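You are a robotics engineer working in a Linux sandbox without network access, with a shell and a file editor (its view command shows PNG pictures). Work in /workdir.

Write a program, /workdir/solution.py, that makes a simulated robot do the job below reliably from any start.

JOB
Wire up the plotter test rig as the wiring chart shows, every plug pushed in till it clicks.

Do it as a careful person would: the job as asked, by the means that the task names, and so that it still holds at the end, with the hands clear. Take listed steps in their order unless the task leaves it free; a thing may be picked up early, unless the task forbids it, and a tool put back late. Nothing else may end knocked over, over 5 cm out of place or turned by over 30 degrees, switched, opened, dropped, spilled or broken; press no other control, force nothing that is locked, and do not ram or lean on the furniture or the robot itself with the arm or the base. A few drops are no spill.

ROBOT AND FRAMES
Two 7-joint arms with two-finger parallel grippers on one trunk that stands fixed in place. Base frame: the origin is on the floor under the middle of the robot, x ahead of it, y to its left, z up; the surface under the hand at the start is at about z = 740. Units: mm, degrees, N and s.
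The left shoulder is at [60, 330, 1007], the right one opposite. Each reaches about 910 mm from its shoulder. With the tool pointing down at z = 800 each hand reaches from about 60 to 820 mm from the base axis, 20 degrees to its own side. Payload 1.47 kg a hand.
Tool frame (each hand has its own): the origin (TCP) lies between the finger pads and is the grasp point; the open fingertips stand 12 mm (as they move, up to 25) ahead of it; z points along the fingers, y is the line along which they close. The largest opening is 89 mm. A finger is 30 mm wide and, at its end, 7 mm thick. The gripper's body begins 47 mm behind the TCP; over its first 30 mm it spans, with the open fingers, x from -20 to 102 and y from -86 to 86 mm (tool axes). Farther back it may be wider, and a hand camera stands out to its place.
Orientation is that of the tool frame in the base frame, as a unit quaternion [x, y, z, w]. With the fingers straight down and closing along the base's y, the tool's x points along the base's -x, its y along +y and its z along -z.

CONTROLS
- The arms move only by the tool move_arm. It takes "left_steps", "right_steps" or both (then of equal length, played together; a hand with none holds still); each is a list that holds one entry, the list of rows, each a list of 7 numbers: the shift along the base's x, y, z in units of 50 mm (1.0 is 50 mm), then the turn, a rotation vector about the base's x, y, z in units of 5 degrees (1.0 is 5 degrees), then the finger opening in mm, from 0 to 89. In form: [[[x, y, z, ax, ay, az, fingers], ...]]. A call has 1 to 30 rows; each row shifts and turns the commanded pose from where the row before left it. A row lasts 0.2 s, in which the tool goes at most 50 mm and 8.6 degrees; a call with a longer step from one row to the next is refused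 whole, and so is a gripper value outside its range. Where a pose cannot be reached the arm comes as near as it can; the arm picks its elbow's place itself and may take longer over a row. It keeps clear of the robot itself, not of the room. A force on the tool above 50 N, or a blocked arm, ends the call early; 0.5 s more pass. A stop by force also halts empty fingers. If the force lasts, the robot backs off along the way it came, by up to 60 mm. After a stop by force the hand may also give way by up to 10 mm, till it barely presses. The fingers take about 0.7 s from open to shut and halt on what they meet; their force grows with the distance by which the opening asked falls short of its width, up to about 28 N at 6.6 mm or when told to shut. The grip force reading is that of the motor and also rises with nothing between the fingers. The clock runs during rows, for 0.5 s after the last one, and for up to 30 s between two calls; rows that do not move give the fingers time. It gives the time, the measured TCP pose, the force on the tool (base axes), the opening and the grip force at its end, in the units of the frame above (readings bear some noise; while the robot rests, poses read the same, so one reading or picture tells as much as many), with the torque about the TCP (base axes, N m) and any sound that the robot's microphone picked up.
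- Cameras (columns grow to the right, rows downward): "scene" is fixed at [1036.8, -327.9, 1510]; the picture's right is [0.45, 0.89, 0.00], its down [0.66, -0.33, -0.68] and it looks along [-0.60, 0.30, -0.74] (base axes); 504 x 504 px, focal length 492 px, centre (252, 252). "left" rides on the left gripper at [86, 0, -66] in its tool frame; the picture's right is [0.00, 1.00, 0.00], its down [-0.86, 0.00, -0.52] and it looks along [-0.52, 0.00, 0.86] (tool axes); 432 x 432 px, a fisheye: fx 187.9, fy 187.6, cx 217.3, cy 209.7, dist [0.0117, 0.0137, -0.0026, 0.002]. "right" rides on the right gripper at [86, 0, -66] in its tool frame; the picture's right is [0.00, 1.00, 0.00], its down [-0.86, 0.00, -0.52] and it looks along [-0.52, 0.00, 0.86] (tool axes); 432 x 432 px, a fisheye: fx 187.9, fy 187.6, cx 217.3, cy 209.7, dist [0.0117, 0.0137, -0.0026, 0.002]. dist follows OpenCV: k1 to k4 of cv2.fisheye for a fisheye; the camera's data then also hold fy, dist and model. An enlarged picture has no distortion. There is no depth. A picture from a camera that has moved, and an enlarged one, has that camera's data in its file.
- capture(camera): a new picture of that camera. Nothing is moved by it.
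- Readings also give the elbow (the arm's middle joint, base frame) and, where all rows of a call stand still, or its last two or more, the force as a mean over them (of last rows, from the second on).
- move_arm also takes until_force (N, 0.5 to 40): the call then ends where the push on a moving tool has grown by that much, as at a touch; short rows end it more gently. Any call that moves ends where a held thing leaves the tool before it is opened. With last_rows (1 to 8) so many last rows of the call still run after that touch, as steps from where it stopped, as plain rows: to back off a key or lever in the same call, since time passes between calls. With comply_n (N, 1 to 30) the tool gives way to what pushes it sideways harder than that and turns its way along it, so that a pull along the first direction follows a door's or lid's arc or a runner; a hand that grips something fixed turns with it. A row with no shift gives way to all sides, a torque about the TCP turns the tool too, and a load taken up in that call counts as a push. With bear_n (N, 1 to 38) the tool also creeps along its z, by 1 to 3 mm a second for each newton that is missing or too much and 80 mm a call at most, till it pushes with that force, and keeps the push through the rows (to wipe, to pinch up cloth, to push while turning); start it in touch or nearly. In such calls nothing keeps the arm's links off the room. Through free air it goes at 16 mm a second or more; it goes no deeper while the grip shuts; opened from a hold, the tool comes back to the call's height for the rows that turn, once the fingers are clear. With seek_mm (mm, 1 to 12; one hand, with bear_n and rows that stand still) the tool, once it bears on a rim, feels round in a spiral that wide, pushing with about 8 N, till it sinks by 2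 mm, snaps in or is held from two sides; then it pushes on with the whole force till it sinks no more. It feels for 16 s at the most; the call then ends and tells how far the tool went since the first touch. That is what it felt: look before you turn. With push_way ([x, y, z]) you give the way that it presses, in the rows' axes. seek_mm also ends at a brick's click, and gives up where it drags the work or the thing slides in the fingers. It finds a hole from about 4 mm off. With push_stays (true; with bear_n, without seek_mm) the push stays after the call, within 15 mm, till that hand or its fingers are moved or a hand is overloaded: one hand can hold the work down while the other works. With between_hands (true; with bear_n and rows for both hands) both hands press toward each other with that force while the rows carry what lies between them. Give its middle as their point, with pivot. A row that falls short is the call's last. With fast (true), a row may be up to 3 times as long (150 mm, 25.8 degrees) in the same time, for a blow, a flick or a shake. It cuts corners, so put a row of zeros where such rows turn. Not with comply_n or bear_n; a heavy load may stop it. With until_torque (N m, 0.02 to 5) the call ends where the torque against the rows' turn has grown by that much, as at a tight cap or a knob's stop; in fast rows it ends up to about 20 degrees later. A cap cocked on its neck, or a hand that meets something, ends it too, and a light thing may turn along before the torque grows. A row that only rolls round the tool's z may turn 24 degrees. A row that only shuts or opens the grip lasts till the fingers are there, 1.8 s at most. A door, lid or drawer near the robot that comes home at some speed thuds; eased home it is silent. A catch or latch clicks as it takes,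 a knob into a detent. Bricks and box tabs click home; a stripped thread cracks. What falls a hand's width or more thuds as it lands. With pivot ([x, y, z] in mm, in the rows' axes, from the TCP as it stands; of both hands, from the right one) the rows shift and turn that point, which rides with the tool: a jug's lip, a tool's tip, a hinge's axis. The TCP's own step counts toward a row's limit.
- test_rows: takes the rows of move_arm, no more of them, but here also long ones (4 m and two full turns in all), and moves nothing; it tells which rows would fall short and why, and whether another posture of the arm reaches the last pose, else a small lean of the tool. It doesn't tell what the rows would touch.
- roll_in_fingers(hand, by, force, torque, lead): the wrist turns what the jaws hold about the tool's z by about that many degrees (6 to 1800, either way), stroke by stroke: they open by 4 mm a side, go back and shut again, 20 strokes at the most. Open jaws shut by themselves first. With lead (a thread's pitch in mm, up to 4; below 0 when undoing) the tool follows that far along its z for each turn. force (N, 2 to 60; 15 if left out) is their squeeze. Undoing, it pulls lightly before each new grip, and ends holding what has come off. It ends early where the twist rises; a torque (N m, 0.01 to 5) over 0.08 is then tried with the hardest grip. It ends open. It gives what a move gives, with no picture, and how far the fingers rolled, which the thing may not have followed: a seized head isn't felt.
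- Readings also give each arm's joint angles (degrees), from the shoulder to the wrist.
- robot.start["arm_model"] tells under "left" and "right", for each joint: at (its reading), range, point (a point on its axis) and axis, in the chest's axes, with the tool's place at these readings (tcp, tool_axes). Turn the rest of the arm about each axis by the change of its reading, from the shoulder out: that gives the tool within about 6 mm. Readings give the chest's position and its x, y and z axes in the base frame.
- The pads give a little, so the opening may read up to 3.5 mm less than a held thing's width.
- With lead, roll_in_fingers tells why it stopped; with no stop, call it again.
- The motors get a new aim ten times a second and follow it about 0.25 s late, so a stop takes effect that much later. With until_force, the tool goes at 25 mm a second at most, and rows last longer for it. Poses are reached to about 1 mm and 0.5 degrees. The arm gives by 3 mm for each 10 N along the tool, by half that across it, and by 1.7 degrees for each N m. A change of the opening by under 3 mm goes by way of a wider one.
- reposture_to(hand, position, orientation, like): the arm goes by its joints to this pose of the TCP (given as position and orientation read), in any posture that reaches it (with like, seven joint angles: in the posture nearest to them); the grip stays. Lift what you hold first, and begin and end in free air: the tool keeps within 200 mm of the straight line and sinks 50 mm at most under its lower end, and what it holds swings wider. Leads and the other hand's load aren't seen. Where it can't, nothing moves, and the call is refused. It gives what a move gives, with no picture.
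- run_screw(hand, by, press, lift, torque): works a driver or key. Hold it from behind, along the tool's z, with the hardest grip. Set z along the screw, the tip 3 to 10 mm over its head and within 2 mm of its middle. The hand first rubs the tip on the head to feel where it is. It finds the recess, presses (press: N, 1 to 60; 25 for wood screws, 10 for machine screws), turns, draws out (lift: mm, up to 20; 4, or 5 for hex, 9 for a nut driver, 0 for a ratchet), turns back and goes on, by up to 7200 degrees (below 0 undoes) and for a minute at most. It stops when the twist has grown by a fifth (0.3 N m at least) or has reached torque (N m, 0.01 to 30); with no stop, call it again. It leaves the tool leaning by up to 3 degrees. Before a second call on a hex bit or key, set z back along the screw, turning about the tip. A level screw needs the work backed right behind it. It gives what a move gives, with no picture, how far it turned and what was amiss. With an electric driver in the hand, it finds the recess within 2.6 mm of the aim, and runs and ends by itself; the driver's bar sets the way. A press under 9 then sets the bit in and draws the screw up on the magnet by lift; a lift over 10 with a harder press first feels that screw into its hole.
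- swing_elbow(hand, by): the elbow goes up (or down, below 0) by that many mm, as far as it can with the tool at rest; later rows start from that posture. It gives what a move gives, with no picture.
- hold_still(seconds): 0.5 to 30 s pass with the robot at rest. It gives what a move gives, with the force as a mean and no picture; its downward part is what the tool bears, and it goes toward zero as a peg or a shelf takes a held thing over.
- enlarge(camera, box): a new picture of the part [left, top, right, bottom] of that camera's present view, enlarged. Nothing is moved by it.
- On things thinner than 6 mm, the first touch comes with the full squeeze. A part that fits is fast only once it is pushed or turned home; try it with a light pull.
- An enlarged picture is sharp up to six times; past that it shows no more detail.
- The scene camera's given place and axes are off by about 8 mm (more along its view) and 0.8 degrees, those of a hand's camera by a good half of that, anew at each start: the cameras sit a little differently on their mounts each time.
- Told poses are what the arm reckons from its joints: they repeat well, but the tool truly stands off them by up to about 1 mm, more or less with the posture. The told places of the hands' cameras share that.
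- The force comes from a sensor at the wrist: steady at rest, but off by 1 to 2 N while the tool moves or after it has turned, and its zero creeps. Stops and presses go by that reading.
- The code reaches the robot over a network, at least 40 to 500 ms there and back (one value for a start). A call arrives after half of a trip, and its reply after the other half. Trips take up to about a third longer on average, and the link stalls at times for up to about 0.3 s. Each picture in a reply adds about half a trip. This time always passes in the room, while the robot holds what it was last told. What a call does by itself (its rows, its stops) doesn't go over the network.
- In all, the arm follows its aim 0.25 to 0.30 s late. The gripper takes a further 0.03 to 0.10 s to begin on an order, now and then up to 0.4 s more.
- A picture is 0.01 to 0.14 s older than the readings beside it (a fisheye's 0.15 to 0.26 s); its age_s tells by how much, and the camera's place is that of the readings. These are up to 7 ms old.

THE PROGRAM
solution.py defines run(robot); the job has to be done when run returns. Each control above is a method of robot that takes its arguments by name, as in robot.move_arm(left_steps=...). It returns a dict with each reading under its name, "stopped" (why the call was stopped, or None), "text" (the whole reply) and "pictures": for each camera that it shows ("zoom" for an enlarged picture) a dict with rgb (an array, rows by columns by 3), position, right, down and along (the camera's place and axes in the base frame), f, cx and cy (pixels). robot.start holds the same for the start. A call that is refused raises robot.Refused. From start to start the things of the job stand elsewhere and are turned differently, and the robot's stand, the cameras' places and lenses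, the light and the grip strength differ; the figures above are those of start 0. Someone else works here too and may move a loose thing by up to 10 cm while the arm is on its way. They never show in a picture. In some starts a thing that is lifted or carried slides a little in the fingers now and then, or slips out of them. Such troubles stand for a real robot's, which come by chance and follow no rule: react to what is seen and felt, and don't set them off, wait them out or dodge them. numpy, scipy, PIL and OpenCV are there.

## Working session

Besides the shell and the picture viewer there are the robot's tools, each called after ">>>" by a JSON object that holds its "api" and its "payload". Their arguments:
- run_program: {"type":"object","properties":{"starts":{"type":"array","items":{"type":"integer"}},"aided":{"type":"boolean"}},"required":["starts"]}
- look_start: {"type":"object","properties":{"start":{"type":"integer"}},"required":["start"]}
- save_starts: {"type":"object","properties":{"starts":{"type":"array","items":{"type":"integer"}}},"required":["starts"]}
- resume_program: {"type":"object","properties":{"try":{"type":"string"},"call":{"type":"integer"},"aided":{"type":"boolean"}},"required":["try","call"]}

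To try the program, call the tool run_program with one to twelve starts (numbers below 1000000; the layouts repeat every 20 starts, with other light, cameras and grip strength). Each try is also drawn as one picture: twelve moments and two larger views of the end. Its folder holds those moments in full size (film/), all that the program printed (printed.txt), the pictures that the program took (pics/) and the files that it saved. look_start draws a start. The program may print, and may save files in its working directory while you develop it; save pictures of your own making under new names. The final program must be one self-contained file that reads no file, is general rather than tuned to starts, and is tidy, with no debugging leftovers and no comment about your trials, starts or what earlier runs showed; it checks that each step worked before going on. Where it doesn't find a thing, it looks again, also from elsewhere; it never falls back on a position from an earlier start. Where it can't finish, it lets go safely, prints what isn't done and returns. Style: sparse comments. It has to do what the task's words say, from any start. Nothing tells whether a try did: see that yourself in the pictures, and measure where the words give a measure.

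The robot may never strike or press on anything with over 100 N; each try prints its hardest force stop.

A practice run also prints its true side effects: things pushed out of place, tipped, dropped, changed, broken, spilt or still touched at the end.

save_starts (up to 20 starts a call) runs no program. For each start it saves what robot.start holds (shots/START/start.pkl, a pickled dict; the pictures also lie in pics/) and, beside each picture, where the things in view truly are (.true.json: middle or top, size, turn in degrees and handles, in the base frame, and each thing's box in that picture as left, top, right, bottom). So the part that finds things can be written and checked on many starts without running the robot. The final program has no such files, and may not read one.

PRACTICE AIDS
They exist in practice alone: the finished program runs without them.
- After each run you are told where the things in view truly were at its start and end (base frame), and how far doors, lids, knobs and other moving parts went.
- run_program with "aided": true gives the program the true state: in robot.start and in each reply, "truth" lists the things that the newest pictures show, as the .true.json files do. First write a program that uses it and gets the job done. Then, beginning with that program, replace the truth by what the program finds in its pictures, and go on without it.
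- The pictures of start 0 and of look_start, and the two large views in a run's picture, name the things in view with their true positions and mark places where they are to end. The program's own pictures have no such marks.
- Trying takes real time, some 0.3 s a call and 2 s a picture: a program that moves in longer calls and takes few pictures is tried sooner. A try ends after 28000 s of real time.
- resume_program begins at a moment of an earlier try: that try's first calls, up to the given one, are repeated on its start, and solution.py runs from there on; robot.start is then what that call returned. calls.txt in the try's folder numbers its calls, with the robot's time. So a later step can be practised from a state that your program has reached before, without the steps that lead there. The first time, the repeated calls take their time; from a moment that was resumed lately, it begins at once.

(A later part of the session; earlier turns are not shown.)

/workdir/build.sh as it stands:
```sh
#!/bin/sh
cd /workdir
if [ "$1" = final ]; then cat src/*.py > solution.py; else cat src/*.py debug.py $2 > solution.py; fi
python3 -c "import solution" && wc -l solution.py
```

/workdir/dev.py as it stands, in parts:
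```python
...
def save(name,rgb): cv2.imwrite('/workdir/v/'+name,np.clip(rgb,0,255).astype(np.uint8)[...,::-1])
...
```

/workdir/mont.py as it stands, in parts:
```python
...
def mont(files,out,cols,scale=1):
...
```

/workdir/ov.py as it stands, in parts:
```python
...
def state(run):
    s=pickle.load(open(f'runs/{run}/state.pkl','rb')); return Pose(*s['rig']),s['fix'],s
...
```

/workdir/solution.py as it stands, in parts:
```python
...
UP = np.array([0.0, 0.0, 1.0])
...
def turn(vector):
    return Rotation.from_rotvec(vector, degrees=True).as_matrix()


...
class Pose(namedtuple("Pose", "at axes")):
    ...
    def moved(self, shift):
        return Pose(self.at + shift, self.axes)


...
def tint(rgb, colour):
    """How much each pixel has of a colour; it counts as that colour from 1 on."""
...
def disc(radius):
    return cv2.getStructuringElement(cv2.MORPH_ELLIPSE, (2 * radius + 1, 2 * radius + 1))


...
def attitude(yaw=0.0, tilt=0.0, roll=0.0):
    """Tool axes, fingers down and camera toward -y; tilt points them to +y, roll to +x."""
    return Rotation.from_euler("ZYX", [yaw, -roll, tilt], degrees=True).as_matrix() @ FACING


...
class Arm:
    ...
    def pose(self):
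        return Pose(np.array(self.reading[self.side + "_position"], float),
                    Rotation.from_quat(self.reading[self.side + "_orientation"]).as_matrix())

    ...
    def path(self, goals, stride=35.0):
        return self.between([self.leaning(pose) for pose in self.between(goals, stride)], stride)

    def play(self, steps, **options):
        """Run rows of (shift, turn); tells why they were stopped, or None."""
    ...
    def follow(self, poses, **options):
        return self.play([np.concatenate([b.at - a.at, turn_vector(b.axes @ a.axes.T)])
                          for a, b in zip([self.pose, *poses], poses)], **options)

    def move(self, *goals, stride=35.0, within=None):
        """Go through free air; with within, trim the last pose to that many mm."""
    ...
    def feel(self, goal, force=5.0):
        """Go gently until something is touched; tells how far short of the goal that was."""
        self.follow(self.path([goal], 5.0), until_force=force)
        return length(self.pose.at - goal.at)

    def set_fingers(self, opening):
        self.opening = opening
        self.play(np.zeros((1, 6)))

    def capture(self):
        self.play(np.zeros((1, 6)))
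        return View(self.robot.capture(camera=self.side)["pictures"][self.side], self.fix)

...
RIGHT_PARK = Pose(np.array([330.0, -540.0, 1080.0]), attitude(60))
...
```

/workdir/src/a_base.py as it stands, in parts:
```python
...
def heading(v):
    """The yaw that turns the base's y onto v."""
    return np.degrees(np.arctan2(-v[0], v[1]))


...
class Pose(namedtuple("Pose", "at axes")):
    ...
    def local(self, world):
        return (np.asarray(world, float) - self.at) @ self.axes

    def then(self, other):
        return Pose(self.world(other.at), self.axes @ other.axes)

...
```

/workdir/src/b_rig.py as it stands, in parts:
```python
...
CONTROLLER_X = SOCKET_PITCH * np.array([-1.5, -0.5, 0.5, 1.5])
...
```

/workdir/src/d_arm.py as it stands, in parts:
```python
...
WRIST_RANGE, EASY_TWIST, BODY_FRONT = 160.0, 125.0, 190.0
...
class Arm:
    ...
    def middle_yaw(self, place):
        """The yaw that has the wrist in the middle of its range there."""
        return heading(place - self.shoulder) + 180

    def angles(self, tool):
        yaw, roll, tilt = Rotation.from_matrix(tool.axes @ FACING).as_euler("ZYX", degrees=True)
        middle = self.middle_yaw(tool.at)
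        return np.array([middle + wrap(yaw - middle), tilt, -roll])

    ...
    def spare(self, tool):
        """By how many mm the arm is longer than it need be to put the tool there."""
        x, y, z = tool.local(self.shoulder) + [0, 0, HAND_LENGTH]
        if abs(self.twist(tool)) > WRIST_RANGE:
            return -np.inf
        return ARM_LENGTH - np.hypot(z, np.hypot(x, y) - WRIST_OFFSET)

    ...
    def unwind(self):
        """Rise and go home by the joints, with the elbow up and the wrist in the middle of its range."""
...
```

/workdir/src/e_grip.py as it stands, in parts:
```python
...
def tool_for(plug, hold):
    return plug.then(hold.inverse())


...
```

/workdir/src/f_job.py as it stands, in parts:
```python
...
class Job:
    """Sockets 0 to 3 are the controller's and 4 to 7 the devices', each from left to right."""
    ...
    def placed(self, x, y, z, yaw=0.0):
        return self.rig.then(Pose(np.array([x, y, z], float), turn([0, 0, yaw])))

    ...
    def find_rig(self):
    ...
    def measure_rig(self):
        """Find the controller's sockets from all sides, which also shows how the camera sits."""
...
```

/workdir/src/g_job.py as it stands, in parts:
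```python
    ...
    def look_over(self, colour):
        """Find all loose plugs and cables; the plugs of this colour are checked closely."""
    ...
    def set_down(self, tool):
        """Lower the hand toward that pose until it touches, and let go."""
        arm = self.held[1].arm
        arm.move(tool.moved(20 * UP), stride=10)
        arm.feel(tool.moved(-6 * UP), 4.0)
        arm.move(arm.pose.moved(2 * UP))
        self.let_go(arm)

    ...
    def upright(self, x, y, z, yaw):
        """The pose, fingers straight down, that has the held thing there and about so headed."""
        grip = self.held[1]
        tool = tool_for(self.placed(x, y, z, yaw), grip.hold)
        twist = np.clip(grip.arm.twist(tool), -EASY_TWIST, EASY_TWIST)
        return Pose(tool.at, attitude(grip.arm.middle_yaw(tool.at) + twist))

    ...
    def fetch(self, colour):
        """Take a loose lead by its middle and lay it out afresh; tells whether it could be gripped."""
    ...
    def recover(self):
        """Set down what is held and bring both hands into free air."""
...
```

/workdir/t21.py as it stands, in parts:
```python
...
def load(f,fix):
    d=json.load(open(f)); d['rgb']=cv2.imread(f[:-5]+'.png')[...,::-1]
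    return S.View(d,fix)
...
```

View /workdir/runs/049_start320/film.png

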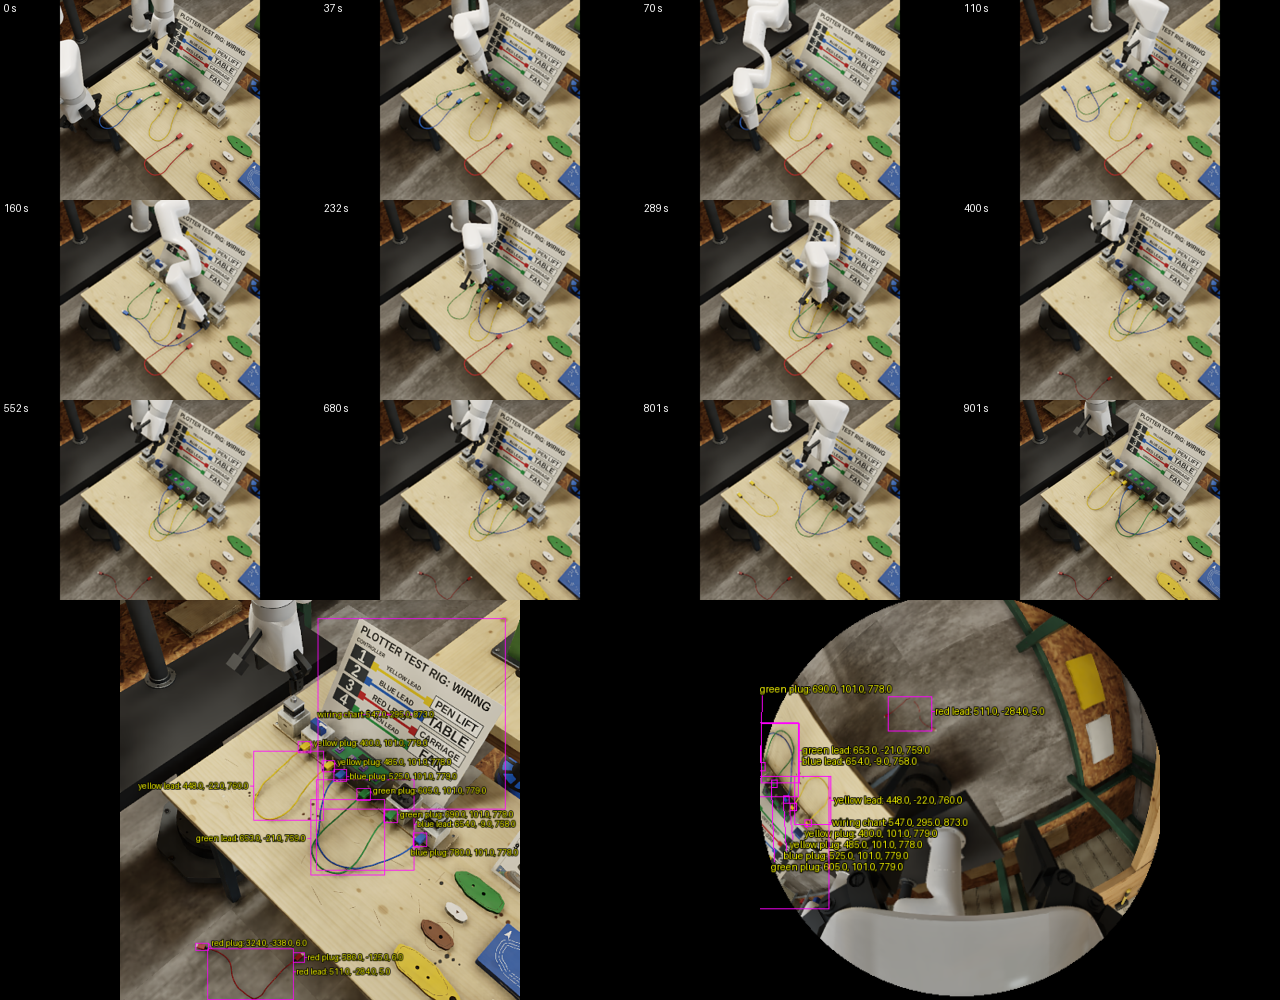

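View /workdir/runs/049_start322/film.png

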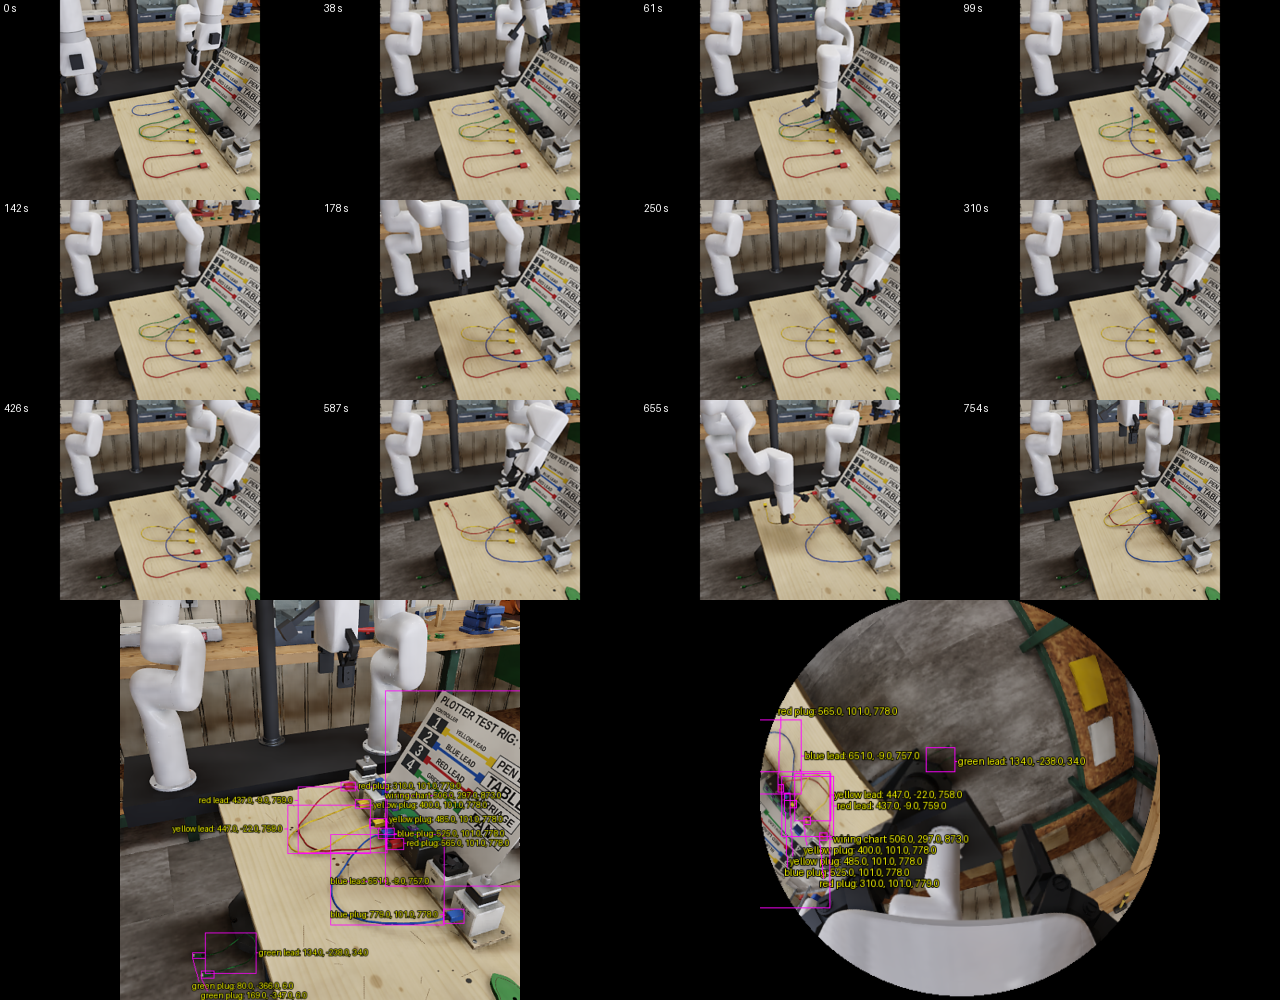

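```bash
cd /workdir; for s in 320 322; do echo == $s; ls runs/049_start$s; grep -v "enlarge" runs/049_start$s/calls.txt | grep -v move_arm | head -40 | tr '\n' ';'; echo; ls runs/049_start$s/pics | head -8;  ls runs/049_start$s/pics | wc -l; done; cat mont.py; cat mkres2.py
```

```text
== 320
calls.txt
film
film.png
pics
printed.txt
solution.py
1 4.1 s reposture_to;2 7.2 s reposture_to;5 9.7 s capture;8 13.5 s capture;68 101.5 s capture;71 105.0 s capture;127 189.3 s swing_elbow;170 246.0 s swing_elbow;243 360.4 s capture;246 363.8 s capture;262 381.6 s swing_elbow;283 399.8 s swing_elbow;304 418.8 s swing_elbow;325 437.9 s swing_elbow;346 456.6 s swing_elbow;367 476.5 s swing_elbow;388 495.1 s swing_elbow;409 513.9 s swing_elbow;430 533.1 s swing_elbow;451 551.8 s swing_elbow;472 570.7 s swing_elbow;493 589.8 s swing_elbow;514 608.7 s swing_elbow;535 627.4 s swing_elbow;556 646.4 s swing_elbow;577 665.2 s swing_elbow;598 684.2 s swing_elbow;619 702.8 s swing_elbow;640 722.0 s swing_elbow;679 784.5 s capture;682 787.9 s capture;
000_left.json
000_left.png
000_right.json
000_right.png
000_scene.json
000_scene.png
006_left.json
006_left.png
780
== 322
calls.txt
film
film.png
pics
printed.txt
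solution.py
1 3.7 s reposture_to;2 6.7 s reposture_to;5 8.6 s capture;8 11.3 s capture;151 179.2 s capture;154 181.8 s capture;157 183.8 s capture;175 198.8 s swing_elbow;200 214.7 s swing_elbow;225 230.3 s swing_elbow;250 245.5 s swing_elbow;275 260.8 s swing_elbow;300 276.0 s swing_elbow;325 291.6 s swing_elbow;350 306.9 s swing_elbow;375 323.6 s swing_elbow;400 338.7 s swing_elbow;425 355.7 s swing_elbow;450 372.1 s swing_elbow;475 388.5 s swing_elbow;500 405.8 s swing_elbow;525 420.9 s swing_elbow;550 437.8 s swing_elbow;575 453.2 s swing_elbow;600 470.4 s swing_elbow;625 486.2 s swing_elbow;667 542.9 s capture;670 545.5 s capture;763 665.7 s capture;766 668.3 s capture;
000_left.json
000_left.png
000_right.json
000_right.png
000_scene.json
000_scene.png
006_left.json
006_left.png
848
import sys,cv2,numpy as np
def mont(files,out,cols,scale=1):
    ims=[cv2.imread(f) if isinstance(f,str) else f for f in files]
    h=max(i.shape[0] for i in ims);w=max(i.shape[1] for i in ims)
    rows=(len(ims)+cols-1)//cols
    M=np.zeros((rows*h,cols*w,3),np.uint8)
    for k,i in enumerate(ims):
        M[k//cols*h:k//cols*h+i.shape[0],k%cols*w:k%cols*w+i.shape[1]]=i
    if scale!=1: M=cv2.resize(M,None,fx=scale,fy=scale,interpolation=cv2.INTER_CUBIC if scale>1 else cv2.INTER_AREA)
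    cv2.imwrite(out,M)
if __name__=='__main__':
    mont(sys.argv[4:],sys.argv[1],int(sys.argv[2]),float(sys.argv[3]))
import sys,pickle
s=pickle.load(open(f'runs/{sys.argv[1]}/state.pkl','rb'))
open('eres.py','w').write(f'''
def _snap(robot, name, arm):
    from PIL import Image
    robot.hold_still(seconds=0.5)
    a = robot.capture(camera=arm.side)["pictures"][arm.side]["rgb"]
    sc = robot.start["pictures"]["scene"]
    d = arm.pose.at - [0, 0, 20] - np.array(sc["position"])
    u = sc["cx"] + sc["f"] * (d @ sc["right"]) / (d @ sc["along"]); v = sc["cy"] + sc["f"] * (d @ sc["down"]) / (d @ sc["along"])
    u, v = int(np.clip(u, 70, 434)), int(np.clip(v, 70, 434))
    b = robot.enlarge(camera="scene", box=[u - 70, v - 70, u + 70, v + 70])["pictures"]["zoom"]["rgb"]
    Image.fromarray(np.vstack([a, cv2.resize(b, (432, 432))])).save(name + ".png")
def _exp(robot):
    st = robot.start
    op = lambda side: 0.0 if st[side + "_grasp_force"] > 10 else float(min(st[side + "_finger_gap"], 89))
    start = dict(robot.move_arm(left_steps=[[[0,0,0,0,0,0,op("left")]]], right_steps=[[[0,0,0,0,0,0,op("right")]]]))
    start["pictures"] = {{side: robot.capture(camera=side)["pictures"][side] for side in ("left", "right", "scene")}}
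    robot.start = start
    job = Job(robot)
    job.left.opening, job.right.opening = op("left"), op("right")
    job.rig = Pose(np.array({s['rig'][0].tolist()}), np.array({s['rig'][1].tolist()}))
    job.xs = np.array({s['xs'].tolist()})
    job.left.fix = np.array({s['fix'].tolist()})
    job.wanted = {s['wanted']}
    job.seated = {sys.argv[2]}
    job.cables = {{c: np.zeros((0, 3)) for c in COLOURS}}
''' + open(sys.argv[3]).read() + '''
_run = _exp
''')
```

```bash
cd /workdir && for s in 320 322; do echo == $s; done; sed -n 222,250p runs/049_start320/calls.txt | tr '\n' ';'; echo; sed -n 130,162p runs/049_start322/calls.txt | tr '\n' ';'; echo; ls runs/049_start320/pics | grep -E "right.png|scene.png"| tr '\n' ' '; echo; ls runs/049_start322/pics | grep -E "right.png|scene.png" | tr '\n' ' '; python3 - <<'E'
import json,glob
for s,rng in ((320,range(215,255)),(322,range(125,165))):
    for f in sorted(glob.glob(f'/workdir/runs/049_start{s}/pics/*.json')):
        n=int(f.split('/')[-1][:3])
        if n in rng:
            j=json.load(open(f)); print(s,f.split('/')[-1],[round(v) for v in j['position']],[round(v,2) for v in j['along']])
E
```

```text
== 320
== 322
222 311.8 s enlarge;223 316.9 s move_arm;224 321.2 s move_arm;225 322.2 s move_arm;226 322.5 s enlarge;227 324.2 s move_arm;228 325.8 s move_arm;229 327.2 s move_arm;230 334.1 s move_arm;231 338.5 s move_arm;232 341.3 s move_arm;233 347.8 s move_arm;234 348.8 s move_arm;235 351.0 s move_arm;236 352.0 s move_arm;237 353.2 s move_arm;238 354.7 s move_arm;239 356.3 s move_arm;240 358.1 s move_arm;241 359.1 s move_arm;242 360.1 s move_arm;243 360.4 s capture;244 362.4 s move_arm;245 363.4 s move_arm;246 363.8 s capture;247 367.6 s move_arm;248 371.1 s move_arm;249 372.1 s move_arm;250 372.5 s enlarge;
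130 135.8 s enlarge;131 141.6 s move_arm;132 146.0 s move_arm;133 147.6 s move_arm;134 147.7 s enlarge;135 149.0 s move_arm;136 151.0 s move_arm;137 152.0 s move_arm;138 158.8 s move_arm;139 160.0 s move_arm;140 162.6 s move_arm;141 168.2 s move_arm;142 169.2 s move_arm;143 171.3 s move_arm;144 172.1 s move_arm;145 173.1 s move_arm;146 174.3 s move_arm;147 175.9 s move_arm;148 177.6 s move_arm;149 178.4 s move_arm;150 179.2 s move_arm;151 179.2 s capture;152 180.9 s move_arm;153 181.7 s move_arm;154 181.8 s capture;155 182.9 s move_arm;156 183.7 s move_arm;157 183.8 s capture;158 187.2 s move_arm;159 190.6 s move_arm;160 191.5 s move_arm;161 191.5 s enlarge;162 191.7 s enlarge;
000_right.png 000_scene.png 281_right.png 284_right.png 731_right.png 734_right.png 
000_right.png 000_scene.png 177_right.png 180_right.png 183_right.png 713_right.png 716_right.png 813_right.png 816_right.png 320 215_zoom.json [546, 44, 1072] [0.0, 0.0, -1.0]
320 216_zoom.json [546, 44, 1072] [0.0, 0.0, -1.0]
320 217_zoom.json [546, 44, 1072] [0.0, 0.0, -1.0]
320 218_zoom.json [546, 44, 1072] [0.0, 0.0, -1.0]
320 219_zoom.json [546, 44, 1072] [0.0, 0.0, -1.0]
320 221_zoom.json [546, 44, 1072] [0.0, 0.0, -1.0]
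320 225_zoom.json [496, -7, 904] [-0.33, 0.4, -0.86]
320 227_zoom.json [496, -7, 904] [-0.33, 0.4, -0.86]
320 238_zoom.json [607, -28, 866] [0.0, 0.52, -0.85]
320 248_zoom.json [546, 44, 1072] [-0.0, 0.0, -1.0]
320 249_zoom.json [546, 44, 1072] [-0.0, 0.0, -1.0]
320 250_zoom.json [546, 44, 1072] [-0.0, 0.0, -1.0]
320 251_zoom.json [546, 44, 1072] [-0.0, 0.0, -1.0]
320 252_zoom.json [546, 44, 1072] [-0.0, 0.0, -1.0]
320 253_zoom.json [546, 44, 1072] [-0.0, 0.0, -1.0]
322 129_zoom.json [525, -26, 867] [0.0, 0.52, -0.86]
322 132_zoom.json [524, -33, 855] [0.0, 0.59, -0.81]
322 141_zoom.json [545, 46, 1072] [-0.0, 0.0, -1.0]
322 142_zoom.json [545, 46, 1072] [-0.0, 0.0, -1.0]
322 143_zoom.json [545, 46, 1072] [-0.0, 0.0, -1.0]
322 144_zoom.json [545, 46, 1072] [-0.0, 0.0, -1.0]
322 146_zoom.json [545, 46, 1072] [-0.0, 0.0, -1.0]
322 147_zoom.json [545, 46, 1072] [-0.0, 0.0, -1.0]
322 149_zoom.json [545, 46, 1072] [-0.0, 0.0, -1.0]
322 151_zoom.json [545, 46, 1072] [-0.0, 0.0, -1.0]
322 156_zoom.json [492, -141, 930] [-0.02, 0.0, -1.0]
```

```bash
cd /workdir && python3 - <<'E'
import cv2,numpy as np,sys
sys.path.insert(0,'.')
import solution as S
from mont import mont
ims=[]
for s,ns,c in ((320,(281,284),'red'),(322,(177,180,183),'green')):
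    stays=True
    for n in ns:
        im=cv2.imread(f'runs/049_start{s}/pics/{n}_right.png')
        seen=S.tint(im[...,::-1].astype('f4')[S.BY_FINGERS],c)>1
        stays=stays&(cv2.dilate(seen.astype('u1'),S.disc(2))>0)
        print(s,n,seen.sum(),stays.sum())
        cv2.rectangle(im,(100,225),(335,335),(255,0,255),1)
        ims.append(im)
    if len(ns)==2: ims.append(cv2.imread(f'runs/049_start{s}/pics/286_zoom.png') if False else np.zeros_like(im))
mont(ims,'v/hook.png',3,1.1)
E
```

```text
320 281 70 316
320 284 0 0
322 177 1412 2369
322 180 1319 463
322 183 652 32
```

View /workdir/v/hook.png

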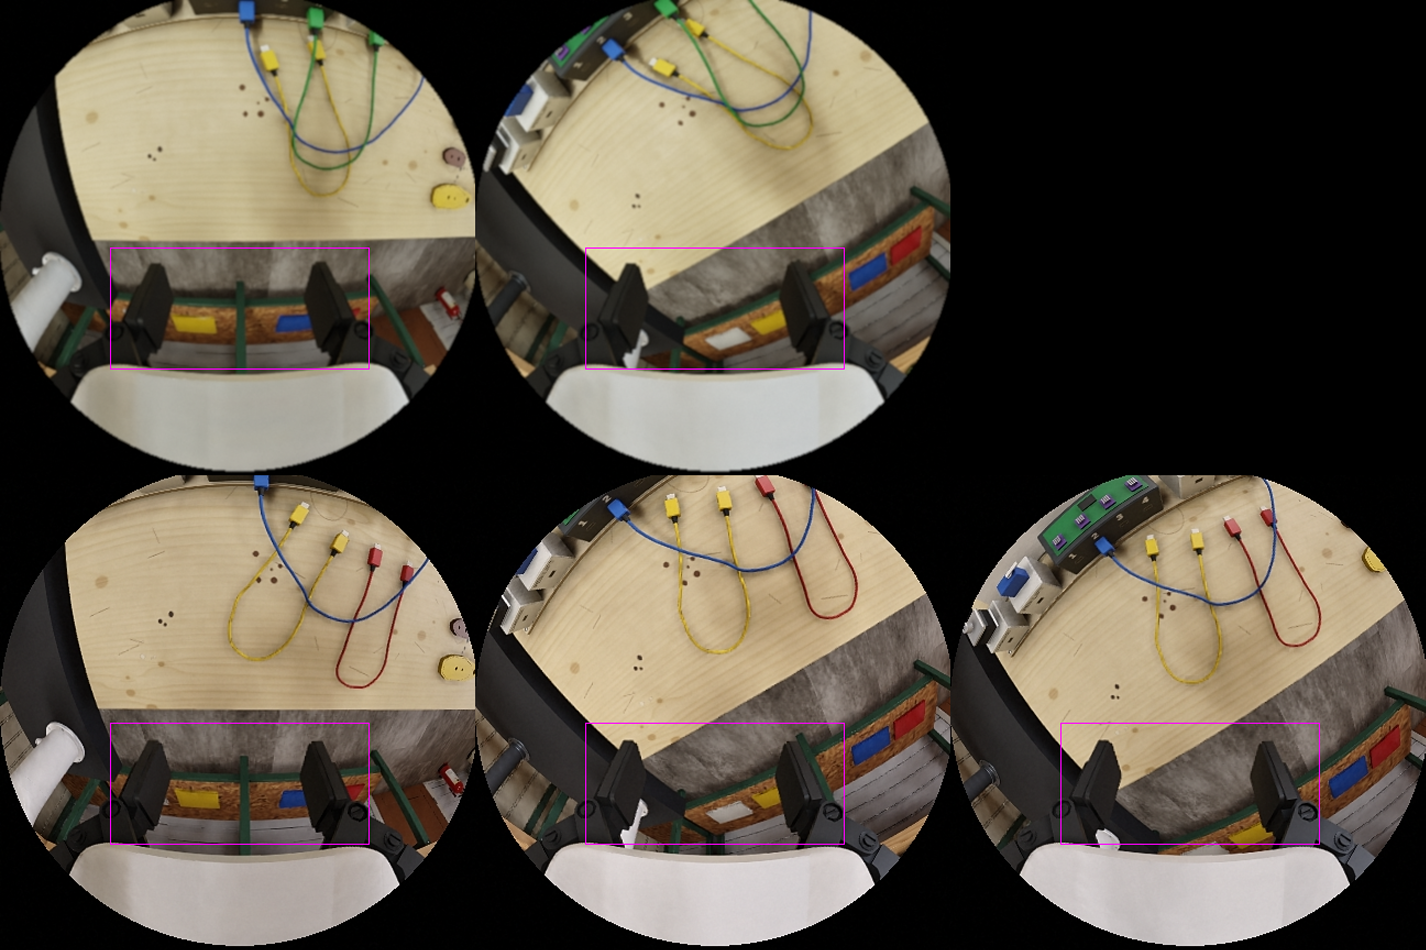

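```bash
cd /workdir && cat > snap.py <<'E'
import numpy as np, cv2
from PIL import Image
def run(robot):
    st = robot.start
    print({k: v for k, v in st.items() if k.startswith("right_") and "joint" not in k}, st.get("stopped"), st.get("heard"), st.get("clock"))
    sc = robot.capture(camera="scene")
    for t in sc.get("truth", []):
        if "lead" in t["name"] or "plug" in t["name"]: print(t["name"], t["centre"])
    a = sc["pictures"]["scene"]["rgb"]
    b = robot.capture(camera="right")["pictures"]["right"]["rgb"]
    Image.fromarray(np.hstack([cv2.resize(a, (756, 756)), cv2.resize(b, (756, 756))])).save("snap.png")
E
cp snap.py solution.py
```

```text
(no output)
```

>>> {"api": "resume_program", "payload": {"try": "049_start322", "call": 139, "aided": true}}

```text
start 322: the program ran to its end; ended at 160 s after 2 calls; force stops 0; side effects: rig green lead is still touched; picture: runs/050_start322/film.png
truly, at the start (base frame, mm): yellow lead middle [548.0, -58.0, 743.0]; yellow plug middle [576.0, 69.0, 746.0], turned -26.0 degrees; yellow plug middle [634.0, 38.0, 746.0], turned -26.0 degrees; blue lead middle [357.0, -50.0, 743.0]; blue plug middle [334.0, 77.0, 746.0], turned -4.0 degrees; blue plug middle [399.0, 72.0, 746.0], turned -4.0 degrees; red lead middle [708.0, -98.0, 743.0]; red plug middle [693.0, 31.0, 746.0], turned -8.0 degrees; red plug middle [759.0, 21.0, 746.0], turned -8.0 degrees; green lead middle [507.0, -61.0, 745.0]; green plug middle [458.0, 52.0, 746.0], turned 9.0 degrees; green plug middle [514.0, 72.0, 747.0], turned 9.0 degrees; wiring chart middle [506.0, 297.0, 873.0], turned 0.0 degrees
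truly, at the end (base frame, mm): yellow lead middle [548.0, -58.0, 743.0]; yellow plug middle [576.0, 69.0, 746.0], turned -26.0 degrees; yellow plug middle [634.0, 38.0, 746.0], turned -26.0 degrees; blue lead middle [651.0, -9.0, 759.0]; blue plug middle [525.0, 101.0, 778.0], turned -1.0 degrees; blue plug middle [779.0, 101.0, 778.0], turned -2.0 degrees; red lead middle [708.0, -98.0, 743.0]; red plug middle [693.0, 31.0, 746.0], turned -8.0 degrees; red plug middle [759.0, 21.0, 746.0], turned -8.0 degrees; green lead middle [293.0, -146.0, 958.0]; green plug middle [296.0, -185.0, 880.0], turned 93.0 degrees; green plug middle [311.0, -132.0, 793.0], turned 92.0 degrees; wiring chart middle [506.0, 297.0, 873.0], turned 0.0 degrees; hand granulator crank middle [700.0, 577.0, 988.0], turned to 0.0 degrees (shut 0.0, open 360.0)
truly, parts that move: hand granulator crank turns from 0 (shut) to 360 (open) degrees: 0 at the start, 0 to 0 on the way, 0 at the end
{'right_position': [283.7, -129.9, 1079.5], 'right_orientation': [0.707, 0.707, 0.002, 0.0], 'right_contact_force': [0.3, 0.0, -0.1], 'right_moment': [0.04, 0.05, 0.01], 'right_finger_gap': 2.7, 'right_grasp_force': 23.3, 'right_elbow': [-97.7, -307.8, 1258.1]} None None 160.0
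yellow lead [548.0, -58.0, 743.0]
yellow plug [576.0, 69.0, 746.0]
yellow plug [634.0, 38.0, 746.0]
blue lead [651.0, -9.0, 759.0]
blue plug [525.0, 101.0, 778.0]
blue plug [779.0, 101.0, 778.0]
red lead [708.0, -98.0, 743.0]
red plug [693.0, 31.0, 746.0]
red plug [759.0, 21.0, 746.0]
green lead [295.0, -146.0, 958.0]
green plug [299.0, -184.0, 880.0]
green plug [318.0, -132.0, 793.0]
```

```bash
cd /workdir && cat > e11.py <<'E'

def _shot(robot, colour, ims, tag):
    sc = robot.capture(camera="scene")
    print(tag, sc["right_position"], sc["right_finger_gap"], sc["right_contact_force"], [(t["name"][-4:], t["centre"]) for t in sc.get("truth", []) if t["name"].startswith(colour)])
    ims.append(np.vstack([cv2.resize(sc["pictures"]["scene"]["rgb"], (432, 432)), robot.capture(camera="right")["pictures"]["right"]["rgb"]]))
def run(robot):
    from PIL import Image
    st = dict(robot.start); st["pictures"] = {"right": robot.capture(camera="right")["pictures"]["right"]}
    robot.start = st
    arm = Arm(robot, "right", RIGHT_PARK); arm.opening = 0.0
    ims = []
    arm.play(np.zeros((8, 6)))
    p = arm.pose
    poses = arm.path([p.moved([0, 0, -50]), p.moved([218, 0, -282])], 15)
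    print(len(poses), arm.follow(poses), arm.reading.get("heard"))
    _shot(robot, "green", ims, "down")
    t = p.moved([218, 0, -313])
    arm.move(t.moved(20 * UP), stride=10)
    print(arm.feel(t.moved(-6 * UP), 4.0), arm.reading.get("heard"))
    arm.move(arm.pose.moved(2 * UP))
    _shot(robot, "green", ims, "set")
    arm.set_fingers(arm.gap + 10); print(arm.reading.get("heard"))
    _shot(robot, "green", ims, "open")
    arm.move(arm.pose.moved(45 * UP), stride=15); print(arm.reading.get("heard"))
    _shot(robot, "green", ims, "up")
    Image.fromarray(np.hstack(ims)).save("snap.png")
E
cat src/*.py e11.py > solution.py
```

```text
(no output)
```

>>> {"api": "resume_program", "payload": {"try": "049_start322", "call": 139, "aided": true}}

```text
start 322: the program crashed; ended at 168 s after 4 calls; force stops 0; side effects: rig green lead is still touched; picture: runs/051_start322/film.png
truly, at the start (base frame, mm): yellow lead middle [548.0, -58.0, 743.0]; yellow plug middle [576.0, 69.0, 746.0], turned -26.0 degrees; yellow plug middle [634.0, 38.0, 746.0], turned -26.0 degrees; blue lead middle [357.0, -50.0, 743.0]; blue plug middle [334.0, 77.0, 746.0], turned -4.0 degrees; blue plug middle [399.0, 72.0, 746.0], turned -4.0 degrees; red lead middle [708.0, -98.0, 743.0]; red plug middle [693.0, 31.0, 746.0], turned -8.0 degrees; red plug middle [759.0, 21.0, 746.0], turned -8.0 degrees; green lead middle [507.0, -61.0, 745.0]; green plug middle [458.0, 52.0, 746.0], turned 9.0 degrees; green plug middle [514.0, 72.0, 747.0], turned 9.0 degrees; wiring chart middle [506.0, 297.0, 873.0], turned 0.0 degrees
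truly, at the end (base frame, mm): yellow lead middle [548.0, -58.0, 743.0]; yellow plug middle [576.0, 69.0, 746.0], turned -26.0 degrees; yellow plug middle [634.0, 38.0, 746.0], turned -26.0 degrees; blue lead middle [651.0, -9.0, 759.0]; blue plug middle [525.0, 101.0, 778.0], turned -1.0 degrees; blue plug middle [779.0, 101.0, 778.0], turned -2.0 degrees; red lead middle [708.0, -98.0, 743.0]; red plug middle [693.0, 31.0, 746.0], turned -8.0 degrees; red plug middle [759.0, 21.0, 746.0], turned -8.0 degrees; green lead middle [424.0, -187.0, 748.0]; green plug middle [332.0, -199.0, 747.0], turned 92.0 degrees; green plug middle [348.0, -257.0, 662.0], turned 85.0 degrees; wiring chart middle [506.0, 297.0, 873.0], turned 0.0 degrees; hand granulator crank middle [700.0, 577.0, 988.0], turned to 0.0 degrees (shut 0.0, open 360.0)
truly, parts that move: hand granulator crank turns from 0 (shut) to 360 (open) degrees: 0 at the start, 0 to 0 on the way, 0 at the end
26 None None
Traceback (most recent call last):
  File "solution.py", line 1519, in run
    _shot(robot, "green", ims, "down")
    ~~~~~^^^^^^^^^^^^^^^^^^^^^^^^^^^^^
  File "solution.py", line 1507, in _shot
    print(tag, sc["right_position"], sc["right_finger_gap"], sc["right_contact_force"], [(t["name"][-4:], t["centre"]) for t in sc.get("truth", []) if t["name"].startswith(colour)])
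               ~~^^^^^^^^^^^^^^^^^^
KeyError: 'right_position'
```

```bash
cd /workdir && cp snap.py solution.py
```

```text
(no output)
```

>>> {"api": "resume_program", "payload": {"try": "049_start320", "call": 236, "aided": true}}

```text
start 320: the program ran to its end; ended at 353 s after 2 calls; force stops 0; side effects: rig red lead is still touched; picture: runs/052_start320/film.png
truly, at the start (base frame, mm): yellow lead middle [631.0, -58.0, 743.0]; yellow plug middle [556.0, 48.0, 746.0], turned 20.0 degrees; yellow plug middle [618.0, 71.0, 746.0], turned 20.0 degrees; blue lead middle [438.0, -178.0, 742.0]; blue plug middle [396.0, -56.0, 746.0], turned 5.0 degrees; blue plug middle [462.0, -51.0, 746.0], turned 5.0 degrees; red lead middle [753.0, -175.0, 743.0]; red plug middle [729.0, -47.0, 746.0], turned -4.0 degrees; red plug middle [795.0, -52.0, 746.0], turned -4.0 degrees; green lead middle [424.0, -61.0, 744.0]; green plug middle [431.0, 69.0, 746.0], turned -22.0 degrees; green plug middle [492.0, 44.0, 746.0], turned -22.0 degrees; wiring chart middle [547.0, 295.0, 873.0], turned 1.0 degrees
truly, at the end (base frame, mm): yellow lead middle [631.0, -58.0, 743.0]; yellow plug middle [556.0, 48.0, 746.0], turned 20.0 degrees; yellow plug middle [618.0, 71.0, 746.0], turned 20.0 degrees; blue lead middle [652.0, -9.0, 759.0]; blue plug middle [525.0, 101.0, 779.0], turned 1.0 degrees; blue plug middle [780.0, 101.0, 778.0], turned -1.0 degrees; red lead middle [474.0, -174.0, 737.0]; red plug middle [366.0, -185.0, 746.0], turned 94.0 degrees; red plug middle [486.0, -270.0, 650.0], turned 170.0 degrees; green lead middle [646.0, -21.0, 759.0]; green plug middle [605.0, 101.0, 779.0], turned 0.0 degrees; green plug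 middle [690.0, 101.0, 778.0], turned -1.0 degrees; wiring chart middle [547.0, 295.0, 873.0], turned 1.0 degrees; hand granulator crank middle [700.0, 577.0, 988.0], turned to 0.0 degrees (shut 0.0, open 360.0); contour slice middle [943.0, -34.0, 745.0], turned 180.0 degrees
truly, parts that move: hand granulator crank turns from 0 (shut) to 360 (open) degrees: 0 at the start, 0 to 0 on the way, 0 at the end
{'right_position': [515.7, -115.9, 767.8], 'right_orientation': [0.704, 0.71, -0.002, 0.002], 'right_contact_force': [0.3, -0.3, 0.1], 'right_moment': [0.02, 0.04, 0.01], 'right_finger_gap': 3.6, 'right_grasp_force': 25.7, 'right_elbow': [229.0, -291.1, 1249.1]} None None 352.0
yellow lead [631.0, -58.0, 743.0]
yellow plug [556.0, 48.0, 746.0]
yellow plug [618.0, 71.0, 746.0]
blue lead [652.0, -9.0, 759.0]
blue plug [525.0, 101.0, 779.0]
blue plug [780.0, 101.0, 778.0]
red lead [474.0, -174.0, 737.0]
red plug [366.0, -185.0, 746.0]
red plug [486.0, -270.0, 650.0]
green lead [646.0, -21.0, 759.0]
green plug [605.0, 101.0, 779.0]
green plug [690.0, 101.0, 778.0]
```

```bash
cd /workdir && cp old/final_048.py solution.py && cat > t23.py <<'E'
import glob,re,pickle,numpy as np
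import solution as S
num=lambda s: np.array(s.split(),float)
rows=[]
for d in sorted(glob.glob('runs/0[2-4]*_start*')):
    if int(d[5:8])<26: continue
    try: L=open(d+'/log.txt').read().split('\n'); st=pickle.load(open(d+'/state.pkl','rb'))
    except Exception: continue
    at,ax=st['rig']; col='?'; before=[]; g=None
    for i,l in enumerate(L):
        if '>look_over' in l: before=[]
        if '<close_look [P(' in l: before.append(num(re.search(r'P\(\[([^\]]*)\]',l).group(1)))
        m=re.search(r'>fetch \[(\w+)',l)
        if m: col=m.group(1)
        m=re.search(r'>close_on \[\w+, G\((\w+) \[([^\]]*)\] \[([^\]]*)\] o\d+ h\[([^\]]*)\]',l)
        if m: g=(m.group(1),num(m.group(2)),num(m.group(3)),num(m.group(4)))
        if '>hoist' in l and g and len(before)>=2:
            h=float(re.search(r'\[([\d.]+)',l).group(1))
            axes=S.attitude(*g[2]); spot=g[1]+axes@g[3]
            endp=None; ps=[];seen=False
            for k in L[i+1:]:
                m=re.search(r'>set_down \[P\(\[([^\]]*)\] \[([^\]]*)\]',k)
                if m and endp is None: endp=S.Pose(num(m.group(1)),S.turn(num(m.group(2))))
                if '>look_over' in k:
                    if seen or col not in k: break
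                    seen=True
                if seen and '<close_look [P(' in k: ps.append(num(re.search(r'P\(\[([^\]]*)\]',k).group(1)))
                if seen and ('>plugging_grip' in k or '>rearrange' in k): break
            if endp is None or len(ps)<2: continue
            yaw1=S.Rotation.from_matrix(endp.axes@S.FACING).as_euler('ZYX',degrees=True)[0]
            R=S.turn([0,0,yaw1-g[2][0]])
            pred=(np.array(before[:2])-spot)@R.T
            got=np.array(ps[:2])-endp.at
            rows.append((d[5:],col,g[0],h,pred[:,:2],got[:,:2],((np.array(ps[:2])-at)@ax)[:,:2],g[2][1]))
pickle.dump(rows,open('v/rows.pkl','wb'))
a=np.array([np.degrees(np.arctan2(r[4].mean(0)[1],-r[4].mean(0)[0])) for r in rows])
ym=np.array([r[5][:,1].mean() for r in rows]); lo=np.array([r[5][:,1].min() for r in rows]); hi=np.array([r[5][:,1].max() for r in rows])
h=np.array([r[3] for r in rows])
print(len(rows),np.corrcoef(a,ym)[0,1])
for b0,b1 in zip([-180,-80,-60,-40,-20,0,20,40,60,80],[-80,-60,-40,-20,0,20,40,60,80,180]):
    k=(a>=b0)&(a<b1)
    if k.any(): print(b0,b1,k.sum(),'h',h[k].mean().round(),'mean',ym[k].mean().round(),'sd',ym[k].std().round(),'lo',np.percentile(lo[k],[0,50]).round(),'hi',np.percentile(hi[k],[50,100]).round())
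for r,aa in zip(rows,a):
    if r[6][:,1].min()<-300: print(r[:3],round(r[3]),round(aa),r[5].round().tolist(),r[6].round().tolist(),r[7])
E
python3 t23.py
```

```text
195 0.6667366848835594
-180 -80 1 h 408.0 mean -34.0 sd 0.0 lo [-64. -64.] hi [-3. -3.]
-80 -60 5 h 281.0 mean -41.0 sd 25.0 lo [-87. -76.] hi [ 9. 29.]
-60 -40 3 h 287.0 mean -20.0 sd 7.0 lo [-69. -68.] hi [14. 46.]
-40 -20 13 h 267.0 mean -15.0 sd 7.0 lo [-71. -60.] hi [25. 42.]
-20 0 86 h 248.0 mean -9.0 sd 16.0 lo [-93. -46.] hi [39. 58.]
0 20 61 h 244.0 mean -3.0 sd 17.0 lo [-72. -38.] hi [37. 65.]
20 40 11 h 249.0 mean 12.0 sd 21.0 lo [-60. -38.] hi [58. 63.]
40 60 7 h 272.0 mean 33.0 sd 9.0 lo [-22. -13.] hi [73. 84.]
60 80 7 h 298.0 mean 37.0 sd 15.0 lo [-27. -14.] hi [ 73. 102.]
80 180 1 h 256.0 mean 53.0 sd 0.0 lo [34. 34.] hi [72. 72.]
('026_start60', 'red', 'right') 271 -66 [[-157.0, -76.0], [-240.0, -12.0]] [[-188.0, -306.0], [-270.0, -241.0]] 0.0
('027_start62', 'green', 'right') 248 -15 [[-232.0, -56.0], [-175.0, -93.0]] [[-281.0, -316.0], [-224.0, -353.0]] -50.0
('027_start73', 'red', 'right') 244 4 [[-204.0, -63.0], [-220.0, -19.0]] [[-257.0, -308.0], [-273.0, -263.0]] -30.0
('027_start78', 'blue', 'right') 243 24 [[-214.0, -60.0], [-211.0, 1.0]] [[-268.0, -305.0], [-265.0, -245.0]] -30.0
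('039_start204', 'green', 'right') 243 -15 [[-193.0, -54.0], [-203.0, 3.0]] [[-246.0, -301.0], [-256.0, -243.0]] -30.0
('041_start213', 'red', 'right') 241 -1 [[-202.0, -64.0], [-222.0, -21.0]] [[-257.0, -310.0], [-277.0, -267.0]] -30.0
('045_start289', 'yellow', 'left') 408 -81 [[-212.0, -3.0], [-18.0, -64.0]] [[-242.0, -248.0], [-48.0, -309.0]] 30.0
('047_start220', 'red', 'right') 273 -65 [[-150.0, -85.0], [-228.0, -87.0]] [[-180.0, -311.0], [-259.0, -312.0]] 0.0
('047_start222', 'green', 'right') 245 -8 [[-227.0, -31.0], [-186.0, -82.0]] [[-278.0, -291.0], [-237.0, -342.0]] -50.0
('047_start257', 'yellow', 'right') 279 -66 [[-160.0, -76.0], [-235.0, 9.0]] [[-190.0, -305.0], [-265.0, -220.0]] 0.0
```

```bash
cd /workdir && cat > e12.py <<'E'

import json as _json
_OUT = []
def _truth(robot, colour):
    T = [t for t in robot.capture(camera="scene").get("truth", []) if t["name"].startswith(colour)]
    return dict(plugs=[t["centre"] + [t["yaw"], t["foot_top_z"][1]] for t in T if "plug" in t["name"]], lead=[(t["top_z"], t["corners"]) for t in T if "lead" in t["name"]])
def _up(self, x, y, z, yaw):
    grip = self.held[1]
    tool = tool_for(self.placed(x, y, z, yaw), grip.hold)
    at = np.array([*self.placed(x, y, z).at[:2], tool.at[2]])
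    twist = np.clip(grip.arm.twist(Pose(at, tool.axes)), -EASY_TWIST, EASY_TWIST)
    return Pose(at, attitude(grip.arm.middle_yaw(at) + twist))
def _hoist(self, hanging):
    colour, grip = self.held
    robot = grip.arm.robot
    arm, thing = grip.arm, grip.arm.pose.then(grip.hold)
    (x, y, _), yaw, top = self.rig.local(thing.at), heading(thing.axes[:, 1]), hanging + 60
    lie = thing.local(np.mean([p.at for p in self.lying[colour]], 0)) if self.lying[colour] else np.array([-1.0, 0, 0])
    a = float(np.clip(np.degrees(np.arctan2(lie[1], -lie[0])), -80, 80))
    landing = np.array([-240.0, -180.0])
    columns = np.linspace([x, np.clip(y, -250, -120)], landing, 11)[1:]
    column = next((xy for xy in columns if arm.spare(self.upright(*xy, top, yaw)) > -130), landing)
    self.lying[colour] = []
    arm.move(arm.pose.moved(40 * UP), self.upright(*column, 0.6 * top, yaw), self.upright(*column, top, yaw), stride=18)
    h = hanging
    line = [(0, h + 10), (min(0.85 * h, 230), 35)]
    arc = [(0, h + 45), (0.4 * h, h + 15), (0.75 * h, 0.7 * h), (0.95 * h, 0.35 * h), (0.97 * h, 35)]
    mild = [(0, h + 45), (0.45 * h, 0.8 * h), (0.8 * h, 0.4 * h), (0.88 * h, 35)]
    variants = [("line", line, 0), ("arc", arc, 0), ("mild", mild, 0)]
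    if abs(a) > 25:
        variants += [("line", line, 0.5), ("mild", mild, 0.5), ("mild", mild, 1.0)]
    for name, path, share in variants:
        w = share * a
        arm.move(_up(self, *landing, top, w), stride=18)
        arm.play(np.zeros((10, 6)))
        rec = dict(colour=colour, arm=arm.side, a=a, h=h, tilt=float(arm.angles(grip.tool)[1]), name=name, share=share, hang=_truth(robot, colour), col=arm.pose.at.tolist())
        scale = min(1, 260 / path[-1][0])
        arm.move(*[_up(self, landing[0] + s * scale, landing[1], z, w) for s, z in path], _up(self, landing[0] + path[-1][0] * scale, landing[1], 10, w), stride=15)
        rec.update(end=arm.pose.at.tolist(), lay=_truth(robot, colour), rig=self.rig.at.tolist())
        _OUT.append(rec)
        if name is not variants[-1][0] or share != variants[-1][2]:
            arm.move(_up(self, landing[0] + 120, landing[1], top, w), stride=18)
    self.set_down(arm.pose.moved(-6 * UP))
Job.hoist = _hoist
def _exp(robot):
    global CABLE_LENGTH
    job = Job(robot)
    job.right.unwind(); job.left.unwind()
    job.find_rig(); job.measure_rig()
    job.xs = np.concatenate([CONTROLLER_X, [-234, -144, 146, 235]])
    job.wanted = {0: "yellow", 1: "blue", 2: "red", 3: "green", 4: "red", 5: "yellow", 6: "green", 7: "blue"}
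    rng = np.random.default_rng(int(abs(job.rig.at[0] * 1000)))
    for colour, target in zip(("red", "green", "yellow"), rng.permutation([212, 168, 135])):
        try:
            job.look_over(colour)
            CABLE_LENGTH = 2 * target
            if not job.fetch(colour): print("no grip", colour)
        except job.troubles as t:
            print(colour, t); job.recover()
        CABLE_LENGTH = 425
        _json.dump(_OUT, open("lay.json", "w"))
_run = _exp
E
./build.sh dev e12.py
```

```text
1661 solution.py
```

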